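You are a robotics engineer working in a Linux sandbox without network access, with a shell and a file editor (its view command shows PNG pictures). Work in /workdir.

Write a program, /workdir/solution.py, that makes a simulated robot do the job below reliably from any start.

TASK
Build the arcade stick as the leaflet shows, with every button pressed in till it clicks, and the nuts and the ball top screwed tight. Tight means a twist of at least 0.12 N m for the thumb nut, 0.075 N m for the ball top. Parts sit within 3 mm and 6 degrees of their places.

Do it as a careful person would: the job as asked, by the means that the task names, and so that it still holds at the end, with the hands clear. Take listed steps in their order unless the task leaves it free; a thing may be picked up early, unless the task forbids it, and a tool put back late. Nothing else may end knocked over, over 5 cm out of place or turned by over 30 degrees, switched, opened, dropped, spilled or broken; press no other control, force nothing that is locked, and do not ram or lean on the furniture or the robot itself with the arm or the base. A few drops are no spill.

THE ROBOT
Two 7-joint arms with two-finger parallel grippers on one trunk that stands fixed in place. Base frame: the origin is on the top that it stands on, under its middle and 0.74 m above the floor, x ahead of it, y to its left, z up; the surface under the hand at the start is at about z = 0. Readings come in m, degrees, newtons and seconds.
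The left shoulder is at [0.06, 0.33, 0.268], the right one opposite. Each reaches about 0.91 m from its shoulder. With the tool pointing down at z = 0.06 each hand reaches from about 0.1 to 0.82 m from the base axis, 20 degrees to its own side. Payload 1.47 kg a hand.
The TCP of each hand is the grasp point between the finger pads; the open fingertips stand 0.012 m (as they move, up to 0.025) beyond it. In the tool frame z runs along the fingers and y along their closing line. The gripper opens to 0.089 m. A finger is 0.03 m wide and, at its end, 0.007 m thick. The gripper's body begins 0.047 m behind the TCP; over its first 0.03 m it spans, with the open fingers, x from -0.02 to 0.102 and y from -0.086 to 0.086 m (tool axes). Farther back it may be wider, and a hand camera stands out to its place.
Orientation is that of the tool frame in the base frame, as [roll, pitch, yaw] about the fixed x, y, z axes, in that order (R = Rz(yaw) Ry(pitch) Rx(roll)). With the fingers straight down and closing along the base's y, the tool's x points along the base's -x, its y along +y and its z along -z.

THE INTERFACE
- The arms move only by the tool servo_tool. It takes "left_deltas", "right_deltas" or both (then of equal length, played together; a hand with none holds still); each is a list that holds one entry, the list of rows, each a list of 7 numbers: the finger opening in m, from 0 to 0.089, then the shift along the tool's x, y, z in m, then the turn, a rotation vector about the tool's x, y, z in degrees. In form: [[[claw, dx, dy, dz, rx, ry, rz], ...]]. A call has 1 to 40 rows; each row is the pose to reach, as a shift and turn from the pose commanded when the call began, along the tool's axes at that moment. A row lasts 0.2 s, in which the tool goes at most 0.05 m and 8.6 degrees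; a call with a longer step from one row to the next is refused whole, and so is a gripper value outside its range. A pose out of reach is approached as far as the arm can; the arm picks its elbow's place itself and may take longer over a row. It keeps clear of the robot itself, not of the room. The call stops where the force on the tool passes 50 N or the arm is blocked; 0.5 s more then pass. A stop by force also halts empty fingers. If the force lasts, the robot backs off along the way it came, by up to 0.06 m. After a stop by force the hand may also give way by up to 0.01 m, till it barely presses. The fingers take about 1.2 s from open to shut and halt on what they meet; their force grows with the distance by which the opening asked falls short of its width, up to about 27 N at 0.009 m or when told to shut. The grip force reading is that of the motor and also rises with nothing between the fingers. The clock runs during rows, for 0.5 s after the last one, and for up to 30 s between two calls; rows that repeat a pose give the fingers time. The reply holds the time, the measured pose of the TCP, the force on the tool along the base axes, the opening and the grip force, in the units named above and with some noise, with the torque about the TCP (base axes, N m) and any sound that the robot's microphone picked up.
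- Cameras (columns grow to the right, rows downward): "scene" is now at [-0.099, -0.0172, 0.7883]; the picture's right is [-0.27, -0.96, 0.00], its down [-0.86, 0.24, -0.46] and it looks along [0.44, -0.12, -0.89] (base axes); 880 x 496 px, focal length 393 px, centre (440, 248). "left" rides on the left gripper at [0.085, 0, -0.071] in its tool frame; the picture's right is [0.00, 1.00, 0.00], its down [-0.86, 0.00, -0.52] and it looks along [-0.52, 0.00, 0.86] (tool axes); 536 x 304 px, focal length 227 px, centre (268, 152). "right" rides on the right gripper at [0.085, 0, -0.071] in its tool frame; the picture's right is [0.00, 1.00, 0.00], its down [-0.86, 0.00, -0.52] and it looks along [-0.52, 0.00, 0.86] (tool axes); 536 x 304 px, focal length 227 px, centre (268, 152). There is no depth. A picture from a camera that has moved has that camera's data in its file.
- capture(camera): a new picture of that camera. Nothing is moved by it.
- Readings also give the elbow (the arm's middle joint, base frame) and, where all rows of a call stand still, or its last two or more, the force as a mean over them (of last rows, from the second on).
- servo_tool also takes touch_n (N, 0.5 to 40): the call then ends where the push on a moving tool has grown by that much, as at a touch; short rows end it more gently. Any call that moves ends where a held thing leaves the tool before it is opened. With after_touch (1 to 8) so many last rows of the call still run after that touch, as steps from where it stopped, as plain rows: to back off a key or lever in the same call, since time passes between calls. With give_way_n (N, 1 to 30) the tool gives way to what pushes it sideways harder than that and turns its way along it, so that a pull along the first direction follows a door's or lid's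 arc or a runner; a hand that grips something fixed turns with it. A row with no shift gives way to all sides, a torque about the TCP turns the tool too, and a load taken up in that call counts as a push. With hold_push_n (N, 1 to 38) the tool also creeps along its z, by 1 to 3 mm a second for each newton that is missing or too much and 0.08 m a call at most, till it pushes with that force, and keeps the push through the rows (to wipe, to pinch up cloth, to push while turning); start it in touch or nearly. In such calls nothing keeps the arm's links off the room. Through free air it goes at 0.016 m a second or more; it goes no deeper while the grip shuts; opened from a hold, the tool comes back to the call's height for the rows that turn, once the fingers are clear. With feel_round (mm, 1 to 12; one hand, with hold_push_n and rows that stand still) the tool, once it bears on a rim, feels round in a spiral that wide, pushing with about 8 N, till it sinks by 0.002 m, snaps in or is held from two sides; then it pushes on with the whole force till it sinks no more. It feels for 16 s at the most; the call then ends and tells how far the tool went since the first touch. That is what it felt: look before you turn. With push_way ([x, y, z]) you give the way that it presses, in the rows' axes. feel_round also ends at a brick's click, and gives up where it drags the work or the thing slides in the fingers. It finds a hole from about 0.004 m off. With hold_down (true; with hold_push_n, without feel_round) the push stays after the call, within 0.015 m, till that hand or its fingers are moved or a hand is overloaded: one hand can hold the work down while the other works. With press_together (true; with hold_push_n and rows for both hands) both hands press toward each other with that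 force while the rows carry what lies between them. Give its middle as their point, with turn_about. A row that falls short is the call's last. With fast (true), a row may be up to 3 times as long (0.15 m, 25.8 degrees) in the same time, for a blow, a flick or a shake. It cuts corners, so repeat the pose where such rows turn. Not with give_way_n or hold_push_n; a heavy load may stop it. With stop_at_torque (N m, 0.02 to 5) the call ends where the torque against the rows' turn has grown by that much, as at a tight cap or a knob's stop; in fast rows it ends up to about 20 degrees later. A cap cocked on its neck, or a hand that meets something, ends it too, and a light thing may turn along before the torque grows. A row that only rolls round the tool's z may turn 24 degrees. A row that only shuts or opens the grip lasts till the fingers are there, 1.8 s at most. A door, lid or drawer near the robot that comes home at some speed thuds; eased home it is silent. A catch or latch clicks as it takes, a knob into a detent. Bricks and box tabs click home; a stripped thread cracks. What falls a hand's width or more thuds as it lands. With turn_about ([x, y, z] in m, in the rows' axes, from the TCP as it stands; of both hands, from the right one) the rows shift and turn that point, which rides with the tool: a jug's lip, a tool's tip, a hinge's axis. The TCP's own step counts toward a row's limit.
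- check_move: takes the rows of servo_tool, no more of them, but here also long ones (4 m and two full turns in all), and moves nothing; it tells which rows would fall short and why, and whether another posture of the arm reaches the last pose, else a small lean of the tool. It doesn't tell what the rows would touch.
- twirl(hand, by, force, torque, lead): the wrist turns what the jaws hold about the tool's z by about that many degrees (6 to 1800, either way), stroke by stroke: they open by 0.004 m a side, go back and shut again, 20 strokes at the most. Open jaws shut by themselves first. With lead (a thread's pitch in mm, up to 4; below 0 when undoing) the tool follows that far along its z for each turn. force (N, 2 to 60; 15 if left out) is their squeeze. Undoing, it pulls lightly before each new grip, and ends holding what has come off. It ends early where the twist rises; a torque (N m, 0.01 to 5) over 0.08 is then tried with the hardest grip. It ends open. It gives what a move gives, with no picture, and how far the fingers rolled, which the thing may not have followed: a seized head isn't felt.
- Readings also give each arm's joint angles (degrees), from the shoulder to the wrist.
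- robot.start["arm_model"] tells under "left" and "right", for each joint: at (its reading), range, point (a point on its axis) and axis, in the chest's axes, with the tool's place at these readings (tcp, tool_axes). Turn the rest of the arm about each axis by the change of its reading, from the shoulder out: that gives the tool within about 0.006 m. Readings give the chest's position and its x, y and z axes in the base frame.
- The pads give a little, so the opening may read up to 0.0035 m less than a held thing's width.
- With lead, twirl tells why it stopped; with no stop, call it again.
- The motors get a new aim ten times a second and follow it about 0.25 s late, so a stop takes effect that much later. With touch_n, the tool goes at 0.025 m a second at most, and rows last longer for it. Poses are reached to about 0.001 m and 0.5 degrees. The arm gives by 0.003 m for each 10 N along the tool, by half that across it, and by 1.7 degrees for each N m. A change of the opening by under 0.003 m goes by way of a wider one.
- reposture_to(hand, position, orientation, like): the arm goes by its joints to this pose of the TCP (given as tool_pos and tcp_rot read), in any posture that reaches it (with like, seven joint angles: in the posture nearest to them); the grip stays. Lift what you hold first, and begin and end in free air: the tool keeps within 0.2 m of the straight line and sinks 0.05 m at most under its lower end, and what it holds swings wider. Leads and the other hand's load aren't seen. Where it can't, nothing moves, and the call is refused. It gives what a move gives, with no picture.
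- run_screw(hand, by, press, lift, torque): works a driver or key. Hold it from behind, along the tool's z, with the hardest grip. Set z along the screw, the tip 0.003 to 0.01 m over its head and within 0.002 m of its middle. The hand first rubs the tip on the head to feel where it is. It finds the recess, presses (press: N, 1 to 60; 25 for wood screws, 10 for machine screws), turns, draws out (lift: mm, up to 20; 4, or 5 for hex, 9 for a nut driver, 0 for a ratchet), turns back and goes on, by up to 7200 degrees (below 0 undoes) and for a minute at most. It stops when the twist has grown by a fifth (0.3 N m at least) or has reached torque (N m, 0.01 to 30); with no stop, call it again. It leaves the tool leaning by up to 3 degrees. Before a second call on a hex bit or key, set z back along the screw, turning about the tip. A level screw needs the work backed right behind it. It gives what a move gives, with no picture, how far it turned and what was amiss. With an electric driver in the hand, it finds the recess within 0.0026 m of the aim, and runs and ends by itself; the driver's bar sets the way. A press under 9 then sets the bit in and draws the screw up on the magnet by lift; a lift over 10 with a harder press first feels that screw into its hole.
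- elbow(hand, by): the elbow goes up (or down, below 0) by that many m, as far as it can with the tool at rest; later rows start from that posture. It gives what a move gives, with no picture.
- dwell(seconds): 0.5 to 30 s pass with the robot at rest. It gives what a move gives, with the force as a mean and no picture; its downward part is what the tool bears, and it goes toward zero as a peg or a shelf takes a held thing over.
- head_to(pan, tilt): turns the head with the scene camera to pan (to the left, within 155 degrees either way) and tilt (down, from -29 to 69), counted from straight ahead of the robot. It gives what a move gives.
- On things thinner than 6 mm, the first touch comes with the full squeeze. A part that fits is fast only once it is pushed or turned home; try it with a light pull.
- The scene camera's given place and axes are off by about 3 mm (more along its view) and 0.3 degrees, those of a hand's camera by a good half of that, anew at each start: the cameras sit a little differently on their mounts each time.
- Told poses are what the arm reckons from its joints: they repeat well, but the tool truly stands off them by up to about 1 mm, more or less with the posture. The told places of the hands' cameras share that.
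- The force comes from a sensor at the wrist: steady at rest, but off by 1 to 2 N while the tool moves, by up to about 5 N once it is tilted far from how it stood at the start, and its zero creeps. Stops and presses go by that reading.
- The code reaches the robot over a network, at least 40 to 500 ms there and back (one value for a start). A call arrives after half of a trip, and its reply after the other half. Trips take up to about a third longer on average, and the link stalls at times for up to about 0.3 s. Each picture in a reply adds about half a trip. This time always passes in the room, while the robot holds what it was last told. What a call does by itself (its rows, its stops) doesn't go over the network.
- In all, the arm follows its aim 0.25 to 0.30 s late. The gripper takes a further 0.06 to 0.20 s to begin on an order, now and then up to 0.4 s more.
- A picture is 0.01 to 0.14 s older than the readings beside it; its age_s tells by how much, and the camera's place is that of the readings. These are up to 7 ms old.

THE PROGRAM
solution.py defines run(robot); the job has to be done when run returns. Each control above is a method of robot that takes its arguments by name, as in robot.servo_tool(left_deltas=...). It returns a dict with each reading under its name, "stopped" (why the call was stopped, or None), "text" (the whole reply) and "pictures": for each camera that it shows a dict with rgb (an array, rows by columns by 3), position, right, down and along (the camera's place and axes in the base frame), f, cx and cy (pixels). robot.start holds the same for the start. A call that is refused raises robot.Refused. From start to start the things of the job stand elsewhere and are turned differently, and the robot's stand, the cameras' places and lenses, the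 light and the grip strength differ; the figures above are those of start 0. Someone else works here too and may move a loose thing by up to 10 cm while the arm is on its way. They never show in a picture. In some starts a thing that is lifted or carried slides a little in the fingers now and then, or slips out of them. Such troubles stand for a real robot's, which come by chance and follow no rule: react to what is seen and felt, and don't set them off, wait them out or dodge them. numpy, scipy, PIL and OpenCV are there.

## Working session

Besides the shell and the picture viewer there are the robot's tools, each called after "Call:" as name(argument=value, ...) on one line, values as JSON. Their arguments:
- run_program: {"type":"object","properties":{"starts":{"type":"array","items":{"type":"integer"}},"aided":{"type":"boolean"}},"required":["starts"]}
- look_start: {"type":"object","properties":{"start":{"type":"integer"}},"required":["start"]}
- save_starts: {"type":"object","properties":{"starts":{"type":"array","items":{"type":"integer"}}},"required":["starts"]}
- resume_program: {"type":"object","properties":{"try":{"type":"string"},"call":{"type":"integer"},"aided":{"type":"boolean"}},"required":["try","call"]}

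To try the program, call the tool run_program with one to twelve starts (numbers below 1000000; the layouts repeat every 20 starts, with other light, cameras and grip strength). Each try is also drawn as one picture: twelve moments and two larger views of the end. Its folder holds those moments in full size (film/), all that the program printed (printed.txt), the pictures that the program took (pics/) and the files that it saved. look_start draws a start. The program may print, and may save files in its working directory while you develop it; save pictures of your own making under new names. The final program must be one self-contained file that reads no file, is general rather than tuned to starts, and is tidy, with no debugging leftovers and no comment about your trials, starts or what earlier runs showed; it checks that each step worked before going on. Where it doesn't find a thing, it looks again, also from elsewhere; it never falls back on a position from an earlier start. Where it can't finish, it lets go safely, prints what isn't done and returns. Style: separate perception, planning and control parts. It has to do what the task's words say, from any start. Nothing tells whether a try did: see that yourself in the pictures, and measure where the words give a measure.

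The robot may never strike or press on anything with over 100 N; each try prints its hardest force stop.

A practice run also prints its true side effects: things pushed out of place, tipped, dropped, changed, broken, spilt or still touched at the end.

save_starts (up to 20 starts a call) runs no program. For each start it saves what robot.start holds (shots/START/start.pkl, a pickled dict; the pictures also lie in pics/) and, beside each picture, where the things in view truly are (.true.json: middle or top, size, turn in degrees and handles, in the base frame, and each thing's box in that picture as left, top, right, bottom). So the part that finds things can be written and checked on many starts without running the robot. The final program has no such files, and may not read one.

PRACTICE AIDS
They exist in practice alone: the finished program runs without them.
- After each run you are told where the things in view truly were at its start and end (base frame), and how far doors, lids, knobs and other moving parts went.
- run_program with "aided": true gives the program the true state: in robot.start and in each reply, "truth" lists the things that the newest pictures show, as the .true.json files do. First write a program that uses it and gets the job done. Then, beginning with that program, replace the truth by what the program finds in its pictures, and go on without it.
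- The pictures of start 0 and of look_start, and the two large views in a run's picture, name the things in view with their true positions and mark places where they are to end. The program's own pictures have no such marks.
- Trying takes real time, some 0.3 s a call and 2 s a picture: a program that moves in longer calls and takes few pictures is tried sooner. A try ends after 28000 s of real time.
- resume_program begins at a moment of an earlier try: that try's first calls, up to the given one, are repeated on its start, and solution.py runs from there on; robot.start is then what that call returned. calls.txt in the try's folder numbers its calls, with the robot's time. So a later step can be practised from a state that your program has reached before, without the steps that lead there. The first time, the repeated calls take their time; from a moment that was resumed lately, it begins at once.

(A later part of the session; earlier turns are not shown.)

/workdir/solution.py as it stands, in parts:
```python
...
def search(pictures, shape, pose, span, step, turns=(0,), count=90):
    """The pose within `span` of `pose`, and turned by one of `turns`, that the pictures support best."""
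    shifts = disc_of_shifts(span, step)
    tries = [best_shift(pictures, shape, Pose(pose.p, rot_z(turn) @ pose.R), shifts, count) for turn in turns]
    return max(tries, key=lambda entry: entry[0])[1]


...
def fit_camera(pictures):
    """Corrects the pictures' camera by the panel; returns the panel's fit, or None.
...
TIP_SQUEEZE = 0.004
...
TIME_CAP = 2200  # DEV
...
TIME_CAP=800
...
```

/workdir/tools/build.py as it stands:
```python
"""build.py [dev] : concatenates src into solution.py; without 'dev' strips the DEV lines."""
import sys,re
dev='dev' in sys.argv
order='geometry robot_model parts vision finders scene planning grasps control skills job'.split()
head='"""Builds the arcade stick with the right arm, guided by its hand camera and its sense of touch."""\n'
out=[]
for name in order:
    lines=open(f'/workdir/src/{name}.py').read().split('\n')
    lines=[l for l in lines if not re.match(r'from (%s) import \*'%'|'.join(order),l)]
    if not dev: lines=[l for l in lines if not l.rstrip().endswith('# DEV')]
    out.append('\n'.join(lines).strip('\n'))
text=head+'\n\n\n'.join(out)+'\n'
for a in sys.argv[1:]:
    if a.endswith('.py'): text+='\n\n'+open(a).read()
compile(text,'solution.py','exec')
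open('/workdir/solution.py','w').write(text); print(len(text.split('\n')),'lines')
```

```bash
cd /workdir
python3 tools/build.py; cp solution.py /tmp/final.py; cat > tools/lint.py <<'E'
import ast,re,collections
src=open('/workdir/solution.py').read(); tree=ast.parse(src)
names=collections.Counter(re.findall(r'[A-Za-z_][A-Za-z_0-9]*',src))
for node in ast.walk(tree):
    if isinstance(node,(ast.FunctionDef,ast.ClassDef)) and names[node.name]<2 and not node.name.startswith('__'): print('unused def',node.name)
    if isinstance(node,ast.Name) and isinstance(node.ctx,ast.Store) and names[node.id]<2: print('unused name',node.id,node.lineno)
    if isinstance(node,ast.Attribute) and isinstance(node.ctx,ast.Store) and names[node.attr]<2: print('unused attr',node.attr)
    if isinstance(node,(ast.Import,ast.ImportFrom)):
        for a in node.names:
            if names[(a.asname or a.name).split('.')[0]]<2: print('unused import',a.name)
    if isinstance(node,ast.FunctionDef):
        loads={n.id for n in ast.walk(node) if isinstance(n,ast.Name) and isinstance(n.ctx,ast.Load)}
        for n in ast.walk(node):
            if isinstance(n,ast.Name) and isinstance(n.ctx,ast.Store) and n.id not in loads and n.id!='_': print('unused local',node.name,n.id)
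        for a in node.args.args:
            if a.arg not in loads and a.arg not in('self','_'): print('unused arg',node.name,a.arg)
import builtins,symtable
top=symtable.symtable(src,'s','exec'); defined={s.get_name() for s in top.get_symbols() if s.is_assigned() or s.is_imported() or s.is_namespace()}
def walk(t):
    for s in t.get_symbols():
        if s.is_global() and s.is_referenced() and s.get_name() not in defined and not hasattr(builtins,s.get_name()): print('undefined',s.get_name(),t.get_name())
    for c in t.get_children(): walk(c)
walk(top)
for i,l in enumerate(src.split('\n'),1):
    if re.search(r'\blog\(|dump\(|truth|DEV|open\(|print\(|pickle|TIME_CAP|\.calls',l) and 'np.log' not in l: print(i,l)
    if len(l)>150: print('long',i,len(l))
E
python3 tools/lint.py; cat src/geometry.py; sed -n 16,151p src/robot_model.py; cat src/planning.py
```

```text
2535 lines
2350             print('The arcade stick is built.')
2353             print(f'Stopped because {trouble}. Not done: {left}.')
2530             print(f'The hand could not withdraw: {trouble}.')
import copy
import itertools
from dataclasses import dataclass

import cv2
import numpy as np
from scipy.spatial.transform import Rotation


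# ============================================================================
# Geometry
# ============================================================================

MM = 0.001
UP = np.array([0.0, 0.0, 1.0])


def rot_z(deg):
    a = np.radians(np.asarray(deg, float))
    c, s, o, i = np.cos(a), np.sin(a), np.zeros_like(a), np.ones_like(a)
    return np.stack([c, -s, o, s, c, o, o, o, i], -1).reshape(a.shape + (3, 3))


def rot_y(deg):
    a = np.radians(np.asarray(deg, float))
    c, s, o, i = np.cos(a), np.sin(a), np.zeros_like(a), np.ones_like(a)
    return np.stack([c, o, s, o, i, o, -s, o, c], -1).reshape(a.shape + (3, 3))


def rot_vec(deg):
    return Rotation.from_rotvec(deg, degrees=True).as_matrix()


def turn_of(R):
    return Rotation.from_matrix(R).as_rotvec(degrees=True)


def wrap(deg, period=360.0):
    return (np.asarray(deg) + period / 2) % period - period / 2


def norm(v):
    return np.linalg.norm(v, axis=-1)


def unit(v):
    return v / np.maximum(norm(v), 1e-12)[..., None]


def bearing(v):
    return float(np.degrees(np.arctan2(v[1], v[0])))


class Pose:
    """A rigid frame: place p and axes R. `a @ b` chains frames, `a(x)` maps points."""

    def __init__(self, p=(0.0, 0.0, 0.0), R=None):
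        self.p = np.array(p, float)
        self.R = np.eye(3) if R is None else np.array(R, float)

    def __matmul__(self, other):
        return Pose(self(other.p), self.R @ other.R)

    def __call__(self, points):
        return np.asarray(points, float) @ self.R.T + self.p

    def inverse(self):
        return Pose(-self.p @ self.R, self.R.T)

    def shifted(self, by):
        return Pose(self.p + by, self.R)

    def raised(self, by):
        return self.shifted(by * UP)

    @property
    def yaw(self):
        return bearing(self.R[:, 0])

    @property
    def tilt(self):
        return float(np.degrees(np.arccos(np.clip(self.R[2, 2], -1, 1))))


def upright(p, yaw=0.0):
    return Pose(p, rot_z(yaw))


def tool_down(heading=0.0, pitch=0.0):
    """Tool axes with the fingers down and the camera facing `heading`; `pitch` swings the fingertips that way."""
    return rot_z(heading) @ rot_y(-pitch) @ np.diag([-1.0, 1.0, -1.0])


LOG = []  # DEV
def log(*items):  # DEV
    with np.printoptions(precision=2, suppress=True, linewidth=200), open('log.txt', 'a') as out:  # DEV
        print(*items, file=out)  # DEV

def sphere_chain(a, b, radius):
    """Rows of x, y, z, radius (m) that fill a capsule given in mm."""
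    a, b = np.array(a, float), np.array(b, float)
    steps = np.linspace(0, 1, int(np.ceil(norm(b - a) / radius)) + 1)[:, None]
    return np.c_[a + steps * (b - a), np.full(len(steps), radius)] * MM


def finger_spheres(width):
    half, tip = width / 2 / MM, fingertip(width) / MM
    rows = []
    for side in (1, -1):
        rows += [(x, side * (half + 3.3), tip - z, 3.6) for x in (-12, -4, 4, 12) for z in (3.6, 12)]
        rows += [(x, side * (half + 6), tip - z, 7) for x in (-7, 7) for z in (17, 31)]
        rows += [(0, side * (half + y), tip - z, 14) for y, z in ((8, 46), (22, 59), (34, 68))]
    return np.array(rows) * MM


PALM_SPHERES = np.array([
    (0, -30, -68, 25), (0, 0, -68, 25), (0, 30, -68, 25), (0, -20, -100, 34), (0, 20, -100, 34), (0, 0, -135, 46),
    (0, 0, -170, 50), (-38, 0, -100, 29), (62, 0, -105, 14), (92, 0, -82, 22)]) * MM

LINK_CAPSULES = [
    (0, (0, 0, -180), (0, 0, -20), 52), (0, (0, -10, 0), (0, 68, 0), 52),
    (1, (0, 70, 40), (0, 70, 115), 48), (1, (0, 20, 125), (0, 0, 190), 48),
    (2, (0, 5, 235), (20, 10, 280), 47), (2, (52, 19, 293), (52, -20, 293), 52),
    (3, (0, -70, 0), (-5, -72, 8), 52), (3, (-35, -85, 40), (-80, -84, 85), 39), (3, (-80, -50, 98), (-80, 0, 100), 47),
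    (3, (-79, 0, 140), (-78, 0, 180), 44),
    (4, (0, 0, -150), (0, -30, -112), 40), (4, (0, -56, -78), (0, -56, -40), 31), (4, (0, 0, 0), (0, -50, 0), 41),
    (5, (0, 19, 0), (-78, 2, -4), 41), (5, (-40, 0, 28), (-76, 0, 52), 40)]

HEAD_POLE = np.vstack([sphere_chain((0, 0, 10), (0, 0, 30), 62), sphere_chain((0, 0, 105), (58, 0, 105), 30),
                       sphere_chain((0, 0, 130), (-160, 0, 740), 28), sphere_chain((-125, 0, 830), (-125, 0, 831), 100)])


class Kinematics:
    """One arm: its frames for given joint angles, and its postures for a given tool pose."""

    UPPER = np.array([0.0525, 0.0, 0.293])
    FORE = np.array([-0.0775, 0.0, 0.3425])
    HAND = np.array([-0.076, 0.0, 0.247])

    def __init__(self, model, chest):
        self.shoulder = np.array(model['point'][0]) + chest
        odd = np.sign(model['axis'][0][2])
        self.sign = np.array([odd, 1, odd, 1, odd, 1, odd])
        self.low, self.high = np.array(model['range'], float).T
        chains = [(link, sphere_chain(a, b, r) * (1, odd, 1, 1)) for link, a, b, r in LINK_CAPSULES]
        self.links = [np.vstack([c for link, c in chains if link == k]) for k in range(6)]
        self.link_of = np.concatenate([np.full(len(s), k) for k, s in enumerate(self.links)])
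        self.foot_guard = np.r_[self.shoulder + (0.014, 0, -0.208), 0.049]

    def frames(self, q):
        """Axes and origins of the seven links; the last is the tool."""
        a = np.asarray(q, float) * self.sign
        axes = [rot_z(a[..., 0])]
        for j in range(1, 7):
            axes.append(axes[-1] @ (rot_y(a[..., j]) if j % 2 else rot_z(a[..., j] + (180 if j == 6 else 0))))
        shoulder = np.broadcast_to(self.shoulder, a.shape[:-1] + (3,))
        elbow = shoulder + axes[2] @ self.UPPER
        wrist = elbow + axes[3] @ self.FORE
        return axes, [shoulder, shoulder, shoulder, elbow, wrist, wrist, wrist + axes[5] @ self.HAND]

    def tool(self, q):
        axes, origins = self.frames(q)
        return Pose(origins[6], axes[6])

    def spheres(self, q, hand):
        """Centres and radii of the spheres round the links, followed by those of `hand` (tool frame)."""
        axes, origins = self.frames(q)
        groups = self.links + [hand]
        centres = [s[:, :3] @ np.swapaxes(R, -1, -2) + o[..., None, :] for s, R, o in zip(groups, axes, origins)]
        return np.concatenate(centres, -2), np.concatenate([s[:, 3] for s in groups])

    def jacobian(self, q):
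        axes, origins = self.frames(q)
        spin = np.stack([axes[j][..., 1 if j % 2 else 2] * self.sign[j] for j in range(7)], -2)
        lever = origins[6][..., None, :] - np.stack(origins, -2)
        return np.swapaxes(np.concatenate([np.cross(spin, lever), spin], -1), -1, -2)

    def follow(self, q, shift, turn=(0, 0, 0), steps=4):
        """Joint angles along a straight tool move, taking the least joint motion as the servo does."""
        twist = np.concatenate(np.broadcast_arrays(shift, np.radians(turn)), -1)[..., None] / steps

        def advance(at):
            J = self.jacobian(at)
            Jt = np.swapaxes(J, -1, -2)
            return np.degrees(Jt @ np.linalg.inv(J @ Jt + 1e-7 * np.eye(6)) @ twist)[..., 0]

        path = [np.array(q, float)]
        for _ in range(steps):
            path.append(path[-1] + advance(path[-1] + advance(path[-1]) / 2))
        return np.stack(path)

    def elbow_swing(self, q):
        """By how many degrees the elbow is swung out of its highest place, round the line from the shoulder to the wrist."""
        origins = self.frames(q)[1]
        span = origins[4] - origins[0]
        cosine = np.sum(unit(np.cross(span, origins[3] - origins[0])) * unit(np.cross(span, UP)), -1)
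        return np.degrees(np.arccos(np.clip(cosine, -1, 1)))

    def limit_gap(self, q):
        return np.minimum(q - self.low, self.high - q)

    def postures(self, pose, step=4.0):
        """Joint angles, sampled along the arm's free motion, that put the tool at `pose`."""
        psi = np.radians(np.arange(0, 360, step))[:, None]
        z = pose.R[:, 2]
        x6 = np.cos(psi) * pose.R[:, 0] + np.sin(psi) * pose.R[:, 1]
        span = pose.p - self.HAND[2] * z - self.HAND[0] * x6 - self.shoulder
        upper, fore = norm(self.UPPER), norm(self.FORE)
        with np.errstate(invalid='ignore'):
            bend = np.arccos((norm(span) ** 2 - upper ** 2 - fore ** 2) / (2 * upper * fore))
            q4 = np.degrees(bend + np.arctan2(*self.UPPER[::2]) - np.arctan2(*self.FORE[::2]))
            local = self.UPPER @ rot_y(q4) + self.FORE
            along, across = span @ z, np.sum(span * x6, 1)
            spread = np.arccos(local[:, 2] / np.hypot(along, across))
        found = []
        for side in (1, -1):
            t = (np.arctan2(across, along) + side * spread)[:, None]
            z4 = np.cos(t) * z + np.sin(t) * x6
            x4 = unit(span - local[:, 2:] * z4) * np.sign(local[:, :1])
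            y4, y6 = np.cross(z4, x4), np.cross(z, x6)
            R3 = np.stack([x4, y4, z4], -1) @ rot_y(-q4)
            q5 = np.arctan2(-np.sum(y6 * x4, 1), np.sum(y6 * y4, 1))
            for lean in (1, -1):
                q1 = np.arctan2(lean * R3[:, 1, 2], lean * R3[:, 0, 2])
                q2 = lean * np.arccos(np.clip(R3[:, 2, 2], -1, 1))
                q3 = np.arctan2(lean * R3[:, 2, 1], -lean * R3[:, 2, 0])
                found.append(np.degrees(np.stack([q1, q2, q3, np.radians(q4), q5, -t[:, 0], -psi[:, 0] - np.pi], 1)))
        q = np.concatenate(found)
        q = q[np.isfinite(q).all(1)] * self.sign
        q[:, [0, 2, 4, 5, 6]] = wrap(q[:, [0, 2, 4, 5, 6]])
        return q[(self.limit_gap(q) > 0).all(1)]


from scene import *
# ============================================================================
# Planning: postures and routes
# ============================================================================

@dataclass
class Site:
    """A planned visit: the posture at the hover point, the tool poses there and at the work, and the line between them."""
    q: np.ndarray
    hover: Pose
    work: Pose
    way_up: np.ndarray
    cost: float


class Planner:
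    """Chooses postures and joint-space routes for one arm that keep clear of the room, the things and the robot.

    It avoids the `shunned` postures, where the arm was held up, and the `bumped` tool poses, where the hand met something unseen.
    """

    LINK_MARGIN = (0.014, 0.045)
    PALM_MARGIN = (0.004, 0.025)
    FINGER_MARGIN = (0.0005, 0.008)
    TRAVEL_MARGIN = (0.012, 0.03)
    SELF_MARGIN = (0.022, 0.034)
    FINGER_BULK = 0.009
    LINK_FLOOR = 0.09
    ELBOW_SWING = (85.0, 65.0)
    STRAIGHT_WRIST = 15.0
    CLUTTER_HEIGHT = 0.03
    LIMIT_MARGIN = np.array([8, 8, 8, 3, 8, 8, 10])

    def __init__(self, kin, scene, rest_of_robot):
        self.kin = kin
        self.scene = scene
        self.rest_of_robot = rest_of_robot
        self.shunned = []
        self.bumped = []
        self.random = np.random.default_rng(0)

    def slack(self, q, width, solids, load=None, travelling=False):
        """Clearance of postures `q`: below 0 is too close, 1 or more is ample. The robot takes no posture with the elbow down."""
        fingers = finger_spheres(width)
        hand = np.vstack([PALM_SPHERES, fingers] + ([] if load is None else [load]))
        centres, radii = self.kin.spheres(q, hand)
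        n_links, n_palm = len(self.kin.link_of), len(PALM_SPHERES)
        link_of = np.r_[self.kin.link_of, np.full(len(hand), 6)]
        margin = np.array([self.LINK_MARGIN] * n_links + [self.PALM_MARGIN] * n_palm
                          + [self.FINGER_MARGIN] * (len(hand) - n_palm))
        margin[link_of == 5] = (0.01, 0.03)
        if travelling:
            margin = np.maximum(margin, self.TRAVEL_MARGIN)
        gap = self.scene.room.distance(centres)
        floor = np.select([link_of == 0, link_of < 6], [-1.0, self.LINK_FLOOR], self.CLUTTER_HEIGHT if travelling else -0.01)
        floor[n_links:n_links + n_palm] = self.CLUTTER_HEIGHT if travelling else 0.01
        gap = np.minimum(gap, centres[..., 2] - floor)
        hand_centres = centres[..., n_links:, :]
        low, high = hand_centres.reshape(-1, 3).min(0), hand_centres.reshape(-1, 3).max(0)
        for solid in solids:
            reach = norm(np.array(solid.half)) + solid.radius + 0.06
            if solid.top > low[2] - 0.06 and norm(solid.centre[:2] - np.clip(solid.centre[:2], low[:2], high[:2])) < reach:
                gap[..., n_links:] = np.minimum(gap[..., n_links:], solid.distance(hand_centres))
        slack = ((gap - radii - margin[:, 0]) / (margin[:, 1] - margin[:, 0]))[..., link_of > 0].min(-1)

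        others = np.vstack([self.rest_of_robot, self.kin.foot_guard])
        gaps = [self._gap(centres[..., link_of > 0, :], np.maximum(radii, self.FINGER_BULK)[link_of > 0], others[:, :3], others[:, 3])]
        for near, far in ((link_of <= 1, link_of >= 4), (link_of == 1, link_of == 3), (link_of == 2, link_of >= 5), (link_of == 3, link_of == 6)):
            gaps.append(self._gap(centres[..., near, :], radii[near], centres[..., far, :], radii[far]))
        own = (np.min(gaps, 0) - self.SELF_MARGIN[0]) / (self.SELF_MARGIN[1] - self.SELF_MARGIN[0])
        elbow = (self.kin.elbow_swing(q) - self.ELBOW_SWING[0]) / (self.ELBOW_SWING[1] - self.ELBOW_SWING[0])
        return np.min([slack, own, elbow], 0)

    @staticmethod
    def _gap(a, ra, b, rb):
        a, b = a.astype(np.float32), b.astype(np.float32)
        square = np.sum(a * a, -1)[..., None] + np.sum(b * b, -1)[..., None, :] - 2 * a @ np.swapaxes(b, -1, -2)
        return (np.sqrt(np.maximum(square, 0)) - (ra[:, None] + rb).astype(np.float32)).min((-1, -2))

    def strain(self, q):
        """Penalty for postures near the joint limits or a singularity, with the wrist bent back or the elbow swung out."""
        near_limit = np.maximum(1 - self.kin.limit_gap(q) / (3 * self.LIMIT_MARGIN), 0) ** 2
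        J = self.kin.jacobian(q) * np.array([1, 1, 1, 0.25, 0.25, 0.25])[:, None]
        weakest = np.sqrt(np.maximum(np.linalg.eigvalsh(J @ np.swapaxes(J, -1, -2))[..., 0], 0))
        axes, origins = self.kin.frames(q)
        swing, behind = axes[3][..., 2, 1], np.maximum(-0.15 - origins[3][..., 0], 0)
        bent_back = q[..., 5] < self.STRAIGHT_WRIST
        return (4 * near_limit.sum(-1) + 8 * np.maximum(1 - weakest / 0.07, 0) ** 2 + 3 * swing ** 2 + 25 * behind + 4 * bent_back
                + np.maximum(np.abs(q[..., 1]) - 60, 0) / 5 + np.maximum(8 - np.abs(q[..., 1]), 0) / 5)

    def sites(self, options, now, width, solids, rise, load=None, spin=0.0, slanted=False, pull=None):
        """Yields ways to work at one of `options` (pose, extra cost), coming down from `rise` above it; good ones first.

        With `spin`, the tool must also be free to roll that many degrees to either side, and with `pull`, to shift by that.
        With `slanted`, it comes down on a line that leans half as much as the tool.
        """
        options = self._sift(options, width)
        if not options:
            return
        ways_up = np.array([UP - slanted * pose.R[:, 2] for pose, _ in options])
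        ways_up /= ways_up[:, 2:]
        batches = [self.kin.postures(pose) for pose, _ in options]
        q = np.concatenate(batches)
        which = np.concatenate([np.full(len(b), k) for k, b in enumerate(batches)])
        fits = (self.kin.limit_gap(q) > self.LIMIT_MARGIN + spin * np.eye(7)[6]).all(1)
        q, which = q[fits], which[fits]
        if not len(q):
            return
        cost = self.strain(q) + np.array([extra + 12 * self._bumps_at(pose) for pose, extra in options])[which]
        for posture in self.shunned:
            cost += 20 * (np.abs(q - posture)[:, :6].max(1) < 20)
        if now is not None:
            cost += np.abs(q - now)[:, :6].max(1) / 50 + np.abs(q - now)[:, 6] / 150
        slack = np.concatenate([self.slack(chunk, width, solids) for chunk in np.array_split(q, len(q) // 300 + 1)])
        order = np.argsort(np.where(slack > 0, cost + self._crowding(slack), np.inf))[:(slack > 0).sum()]
        for first in range(0, min(len(order), 900), 60):
            batch = order[first:first + 60]
            hovers, extra = self._approaches(q[batch], width, solids, rise * ways_up[which[batch]], load, spin, pull)
            for k in np.argsort(cost[batch] + extra)[:min(np.isfinite(extra).sum(), 4)]:
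                work, way_up = options[which[batch[k]]][0], ways_up[which[batch[k]]]
                yield Site(hovers[k], work.shifted(rise * way_up), work, way_up, float(cost[batch[k]] + extra[k]))

    def _sift(self, options, width):
        """Those of the options, or some hundreds of them, at which the hand itself is clear of the room and the arm's foot."""
        hand, guard = np.vstack([PALM_SPHERES, finger_spheres(width)]), self.kin.foot_guard[None]
        centres = np.array([tool(hand[:, :3]) for tool, _ in options]).reshape(-1, len(hand), 3)
        to_foot = self._gap(centres, np.maximum(hand[:, 3], self.FINGER_BULK), guard[:, :3], guard[:, 3])
        free = np.flatnonzero((to_foot > self.SELF_MARGIN[0]) & (self.scene.room.distance(centres) > hand[:, 3]).all(1))
        return [options[k] for k in (free if len(free) <= 800 else self.random.choice(free, 800, replace=False))]

    def _bumps_at(self, tool):
        return sum(norm(tool.p - other.p) < 0.015 and abs(tool.R[:, 1] @ other.R[:, 1]) > 0.8 for other in self.bumped)

    def can_sink(self, q, shift, way_up, width, solids):
        """Whether the tool can go on from posture `q` by `shift`, sideways first and then down."""
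        down = shift[2] * way_up
        above = self.kin.follow(q, shift - down, steps=1)[-1]
        return self.slack(self.kin.follow(above, down, steps=5), width, solids).min() > -0.15

    def _approaches(self, q, width, solids, rise, load, spin, pull):
        """The hover postures that lead down to `q`, and their extra costs; infinite where the way isn't free."""
        path = self.kin.follow(q, rise, steps=5)
        rolls = [self.kin.follow(q, np.zeros(3), way * spin * UP, steps=int(spin / 20) + 1) for way in (1, -1) if spin]
        checked = np.concatenate([path, *rolls] + ([] if pull is None else [self.kin.follow(q, pull)]))
        slack = np.minimum(self.slack(checked, width, solids).min(0), self.slack(path[-1], width, solids, load, True) + 0.01)
        ends = self.kin.frames(path[[0, -1]])[1][6]
        fits = (self.kin.limit_gap(checked) > self.LIMIT_MARGIN / 2).all((0, 2)) & (norm(ends[1] - ends[0] - rise) < 0.004)
        return path[-1], np.where(fits & (slack > 0), self._crowding(slack) + self.strain(path[-1]) / 2, np.inf)

    @staticmethod
    def _crowding(slack):
        return 8 * np.maximum(1 - slack, 0) ** 2

    def route(self, start, goal, width, solids, load=None):
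        """Postures to pass through on the way from `start` to `goal`, or None."""
        def slack(q):
            return self.slack(q, width, solids, load, travelling=True)

        ends = np.array([start, goal])
        allowed = np.minimum(slack(ends) - 0.05, 0)

        def clear(a, b):
            line = np.linspace(a, b, int(np.abs(b - a).max() / 2.5) + 2)
            near_end = np.abs(line[:, None] - ends).max(-1) < 25
            need = np.where(near_end, allowed, 0).min(1)
            coarse = slice(len(line) // 8, None, len(line) // 4 + 1)
            return bool((slack(line[coarse]) >= need[coarse]).all() and (slack(line) >= need).all())

        if clear(start, goal):
            return self._split([start, goal])
        lifted = [self.kin.follow(ends, h * UP)[-1] for h in (0.06, 0.14)]
        middle = [(pair[0] + pair[1]) / 2 for pair in lifted]
        for spread in (12, 30, 60):
            blend = self.random.random((150, 1))
            vias = lifted[0][0] * blend + lifted[0][1] * (1 - blend) + self.random.normal(0, spread, (150, 7))
            vias = np.vstack(middle + lifted + [vias])
            vias = vias[(self.kin.limit_gap(vias) > self.LIMIT_MARGIN / 2).all(1)]
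            vias = vias[slack(vias) > 0.3]
            length = norm(vias - start) + norm(vias - goal) + 150 * (1 + self.kin.frames(vias)[0][6][:, 2, 2])
            vias = vias[np.argsort(length)[:30]]
            from_start, to_goal = [], []
            for via in vias:
                first, second = clear(start, via), clear(via, goal)
                if first and second:
                    return self._split([start, via, goal])
                from_start += [via] * first
                to_goal += [via] * second
            for a, b in sorted(itertools.product(from_start, to_goal), key=lambda ab: norm(ab[0] - ab[1]))[:40]:
                if clear(a, b):
                    return self._split([start, a, b, goal])
        return None

    def _split(self, postures):
        """Cuts the legs that the robot would refuse: where the tool strays, and long ones with the wrist bent back."""
        result = []
        for a, b in zip(postures, postures[1:]):
            track = self.kin.frames(np.linspace(a, b, 15))[1][6]
            strays = norm(track - np.linspace(track[0], track[-1], 15)).max() > 0.14
            sinks = track[:, 2].min() < min(track[0, 2], track[-1, 2]) - 0.03
            awkward = min(a[5], b[5]) < self.STRAIGHT_WRIST and np.abs(b - a)[:6].max() > 40
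            result += self._split([a, (a + b) / 2, b]) if strays or sinks or awkward else [b]
        return result
```

```bash
cd /workdir && python3 tools/build.py dev && wc -l solution.py
```

```text
2595 lines
2594 solution.py
```

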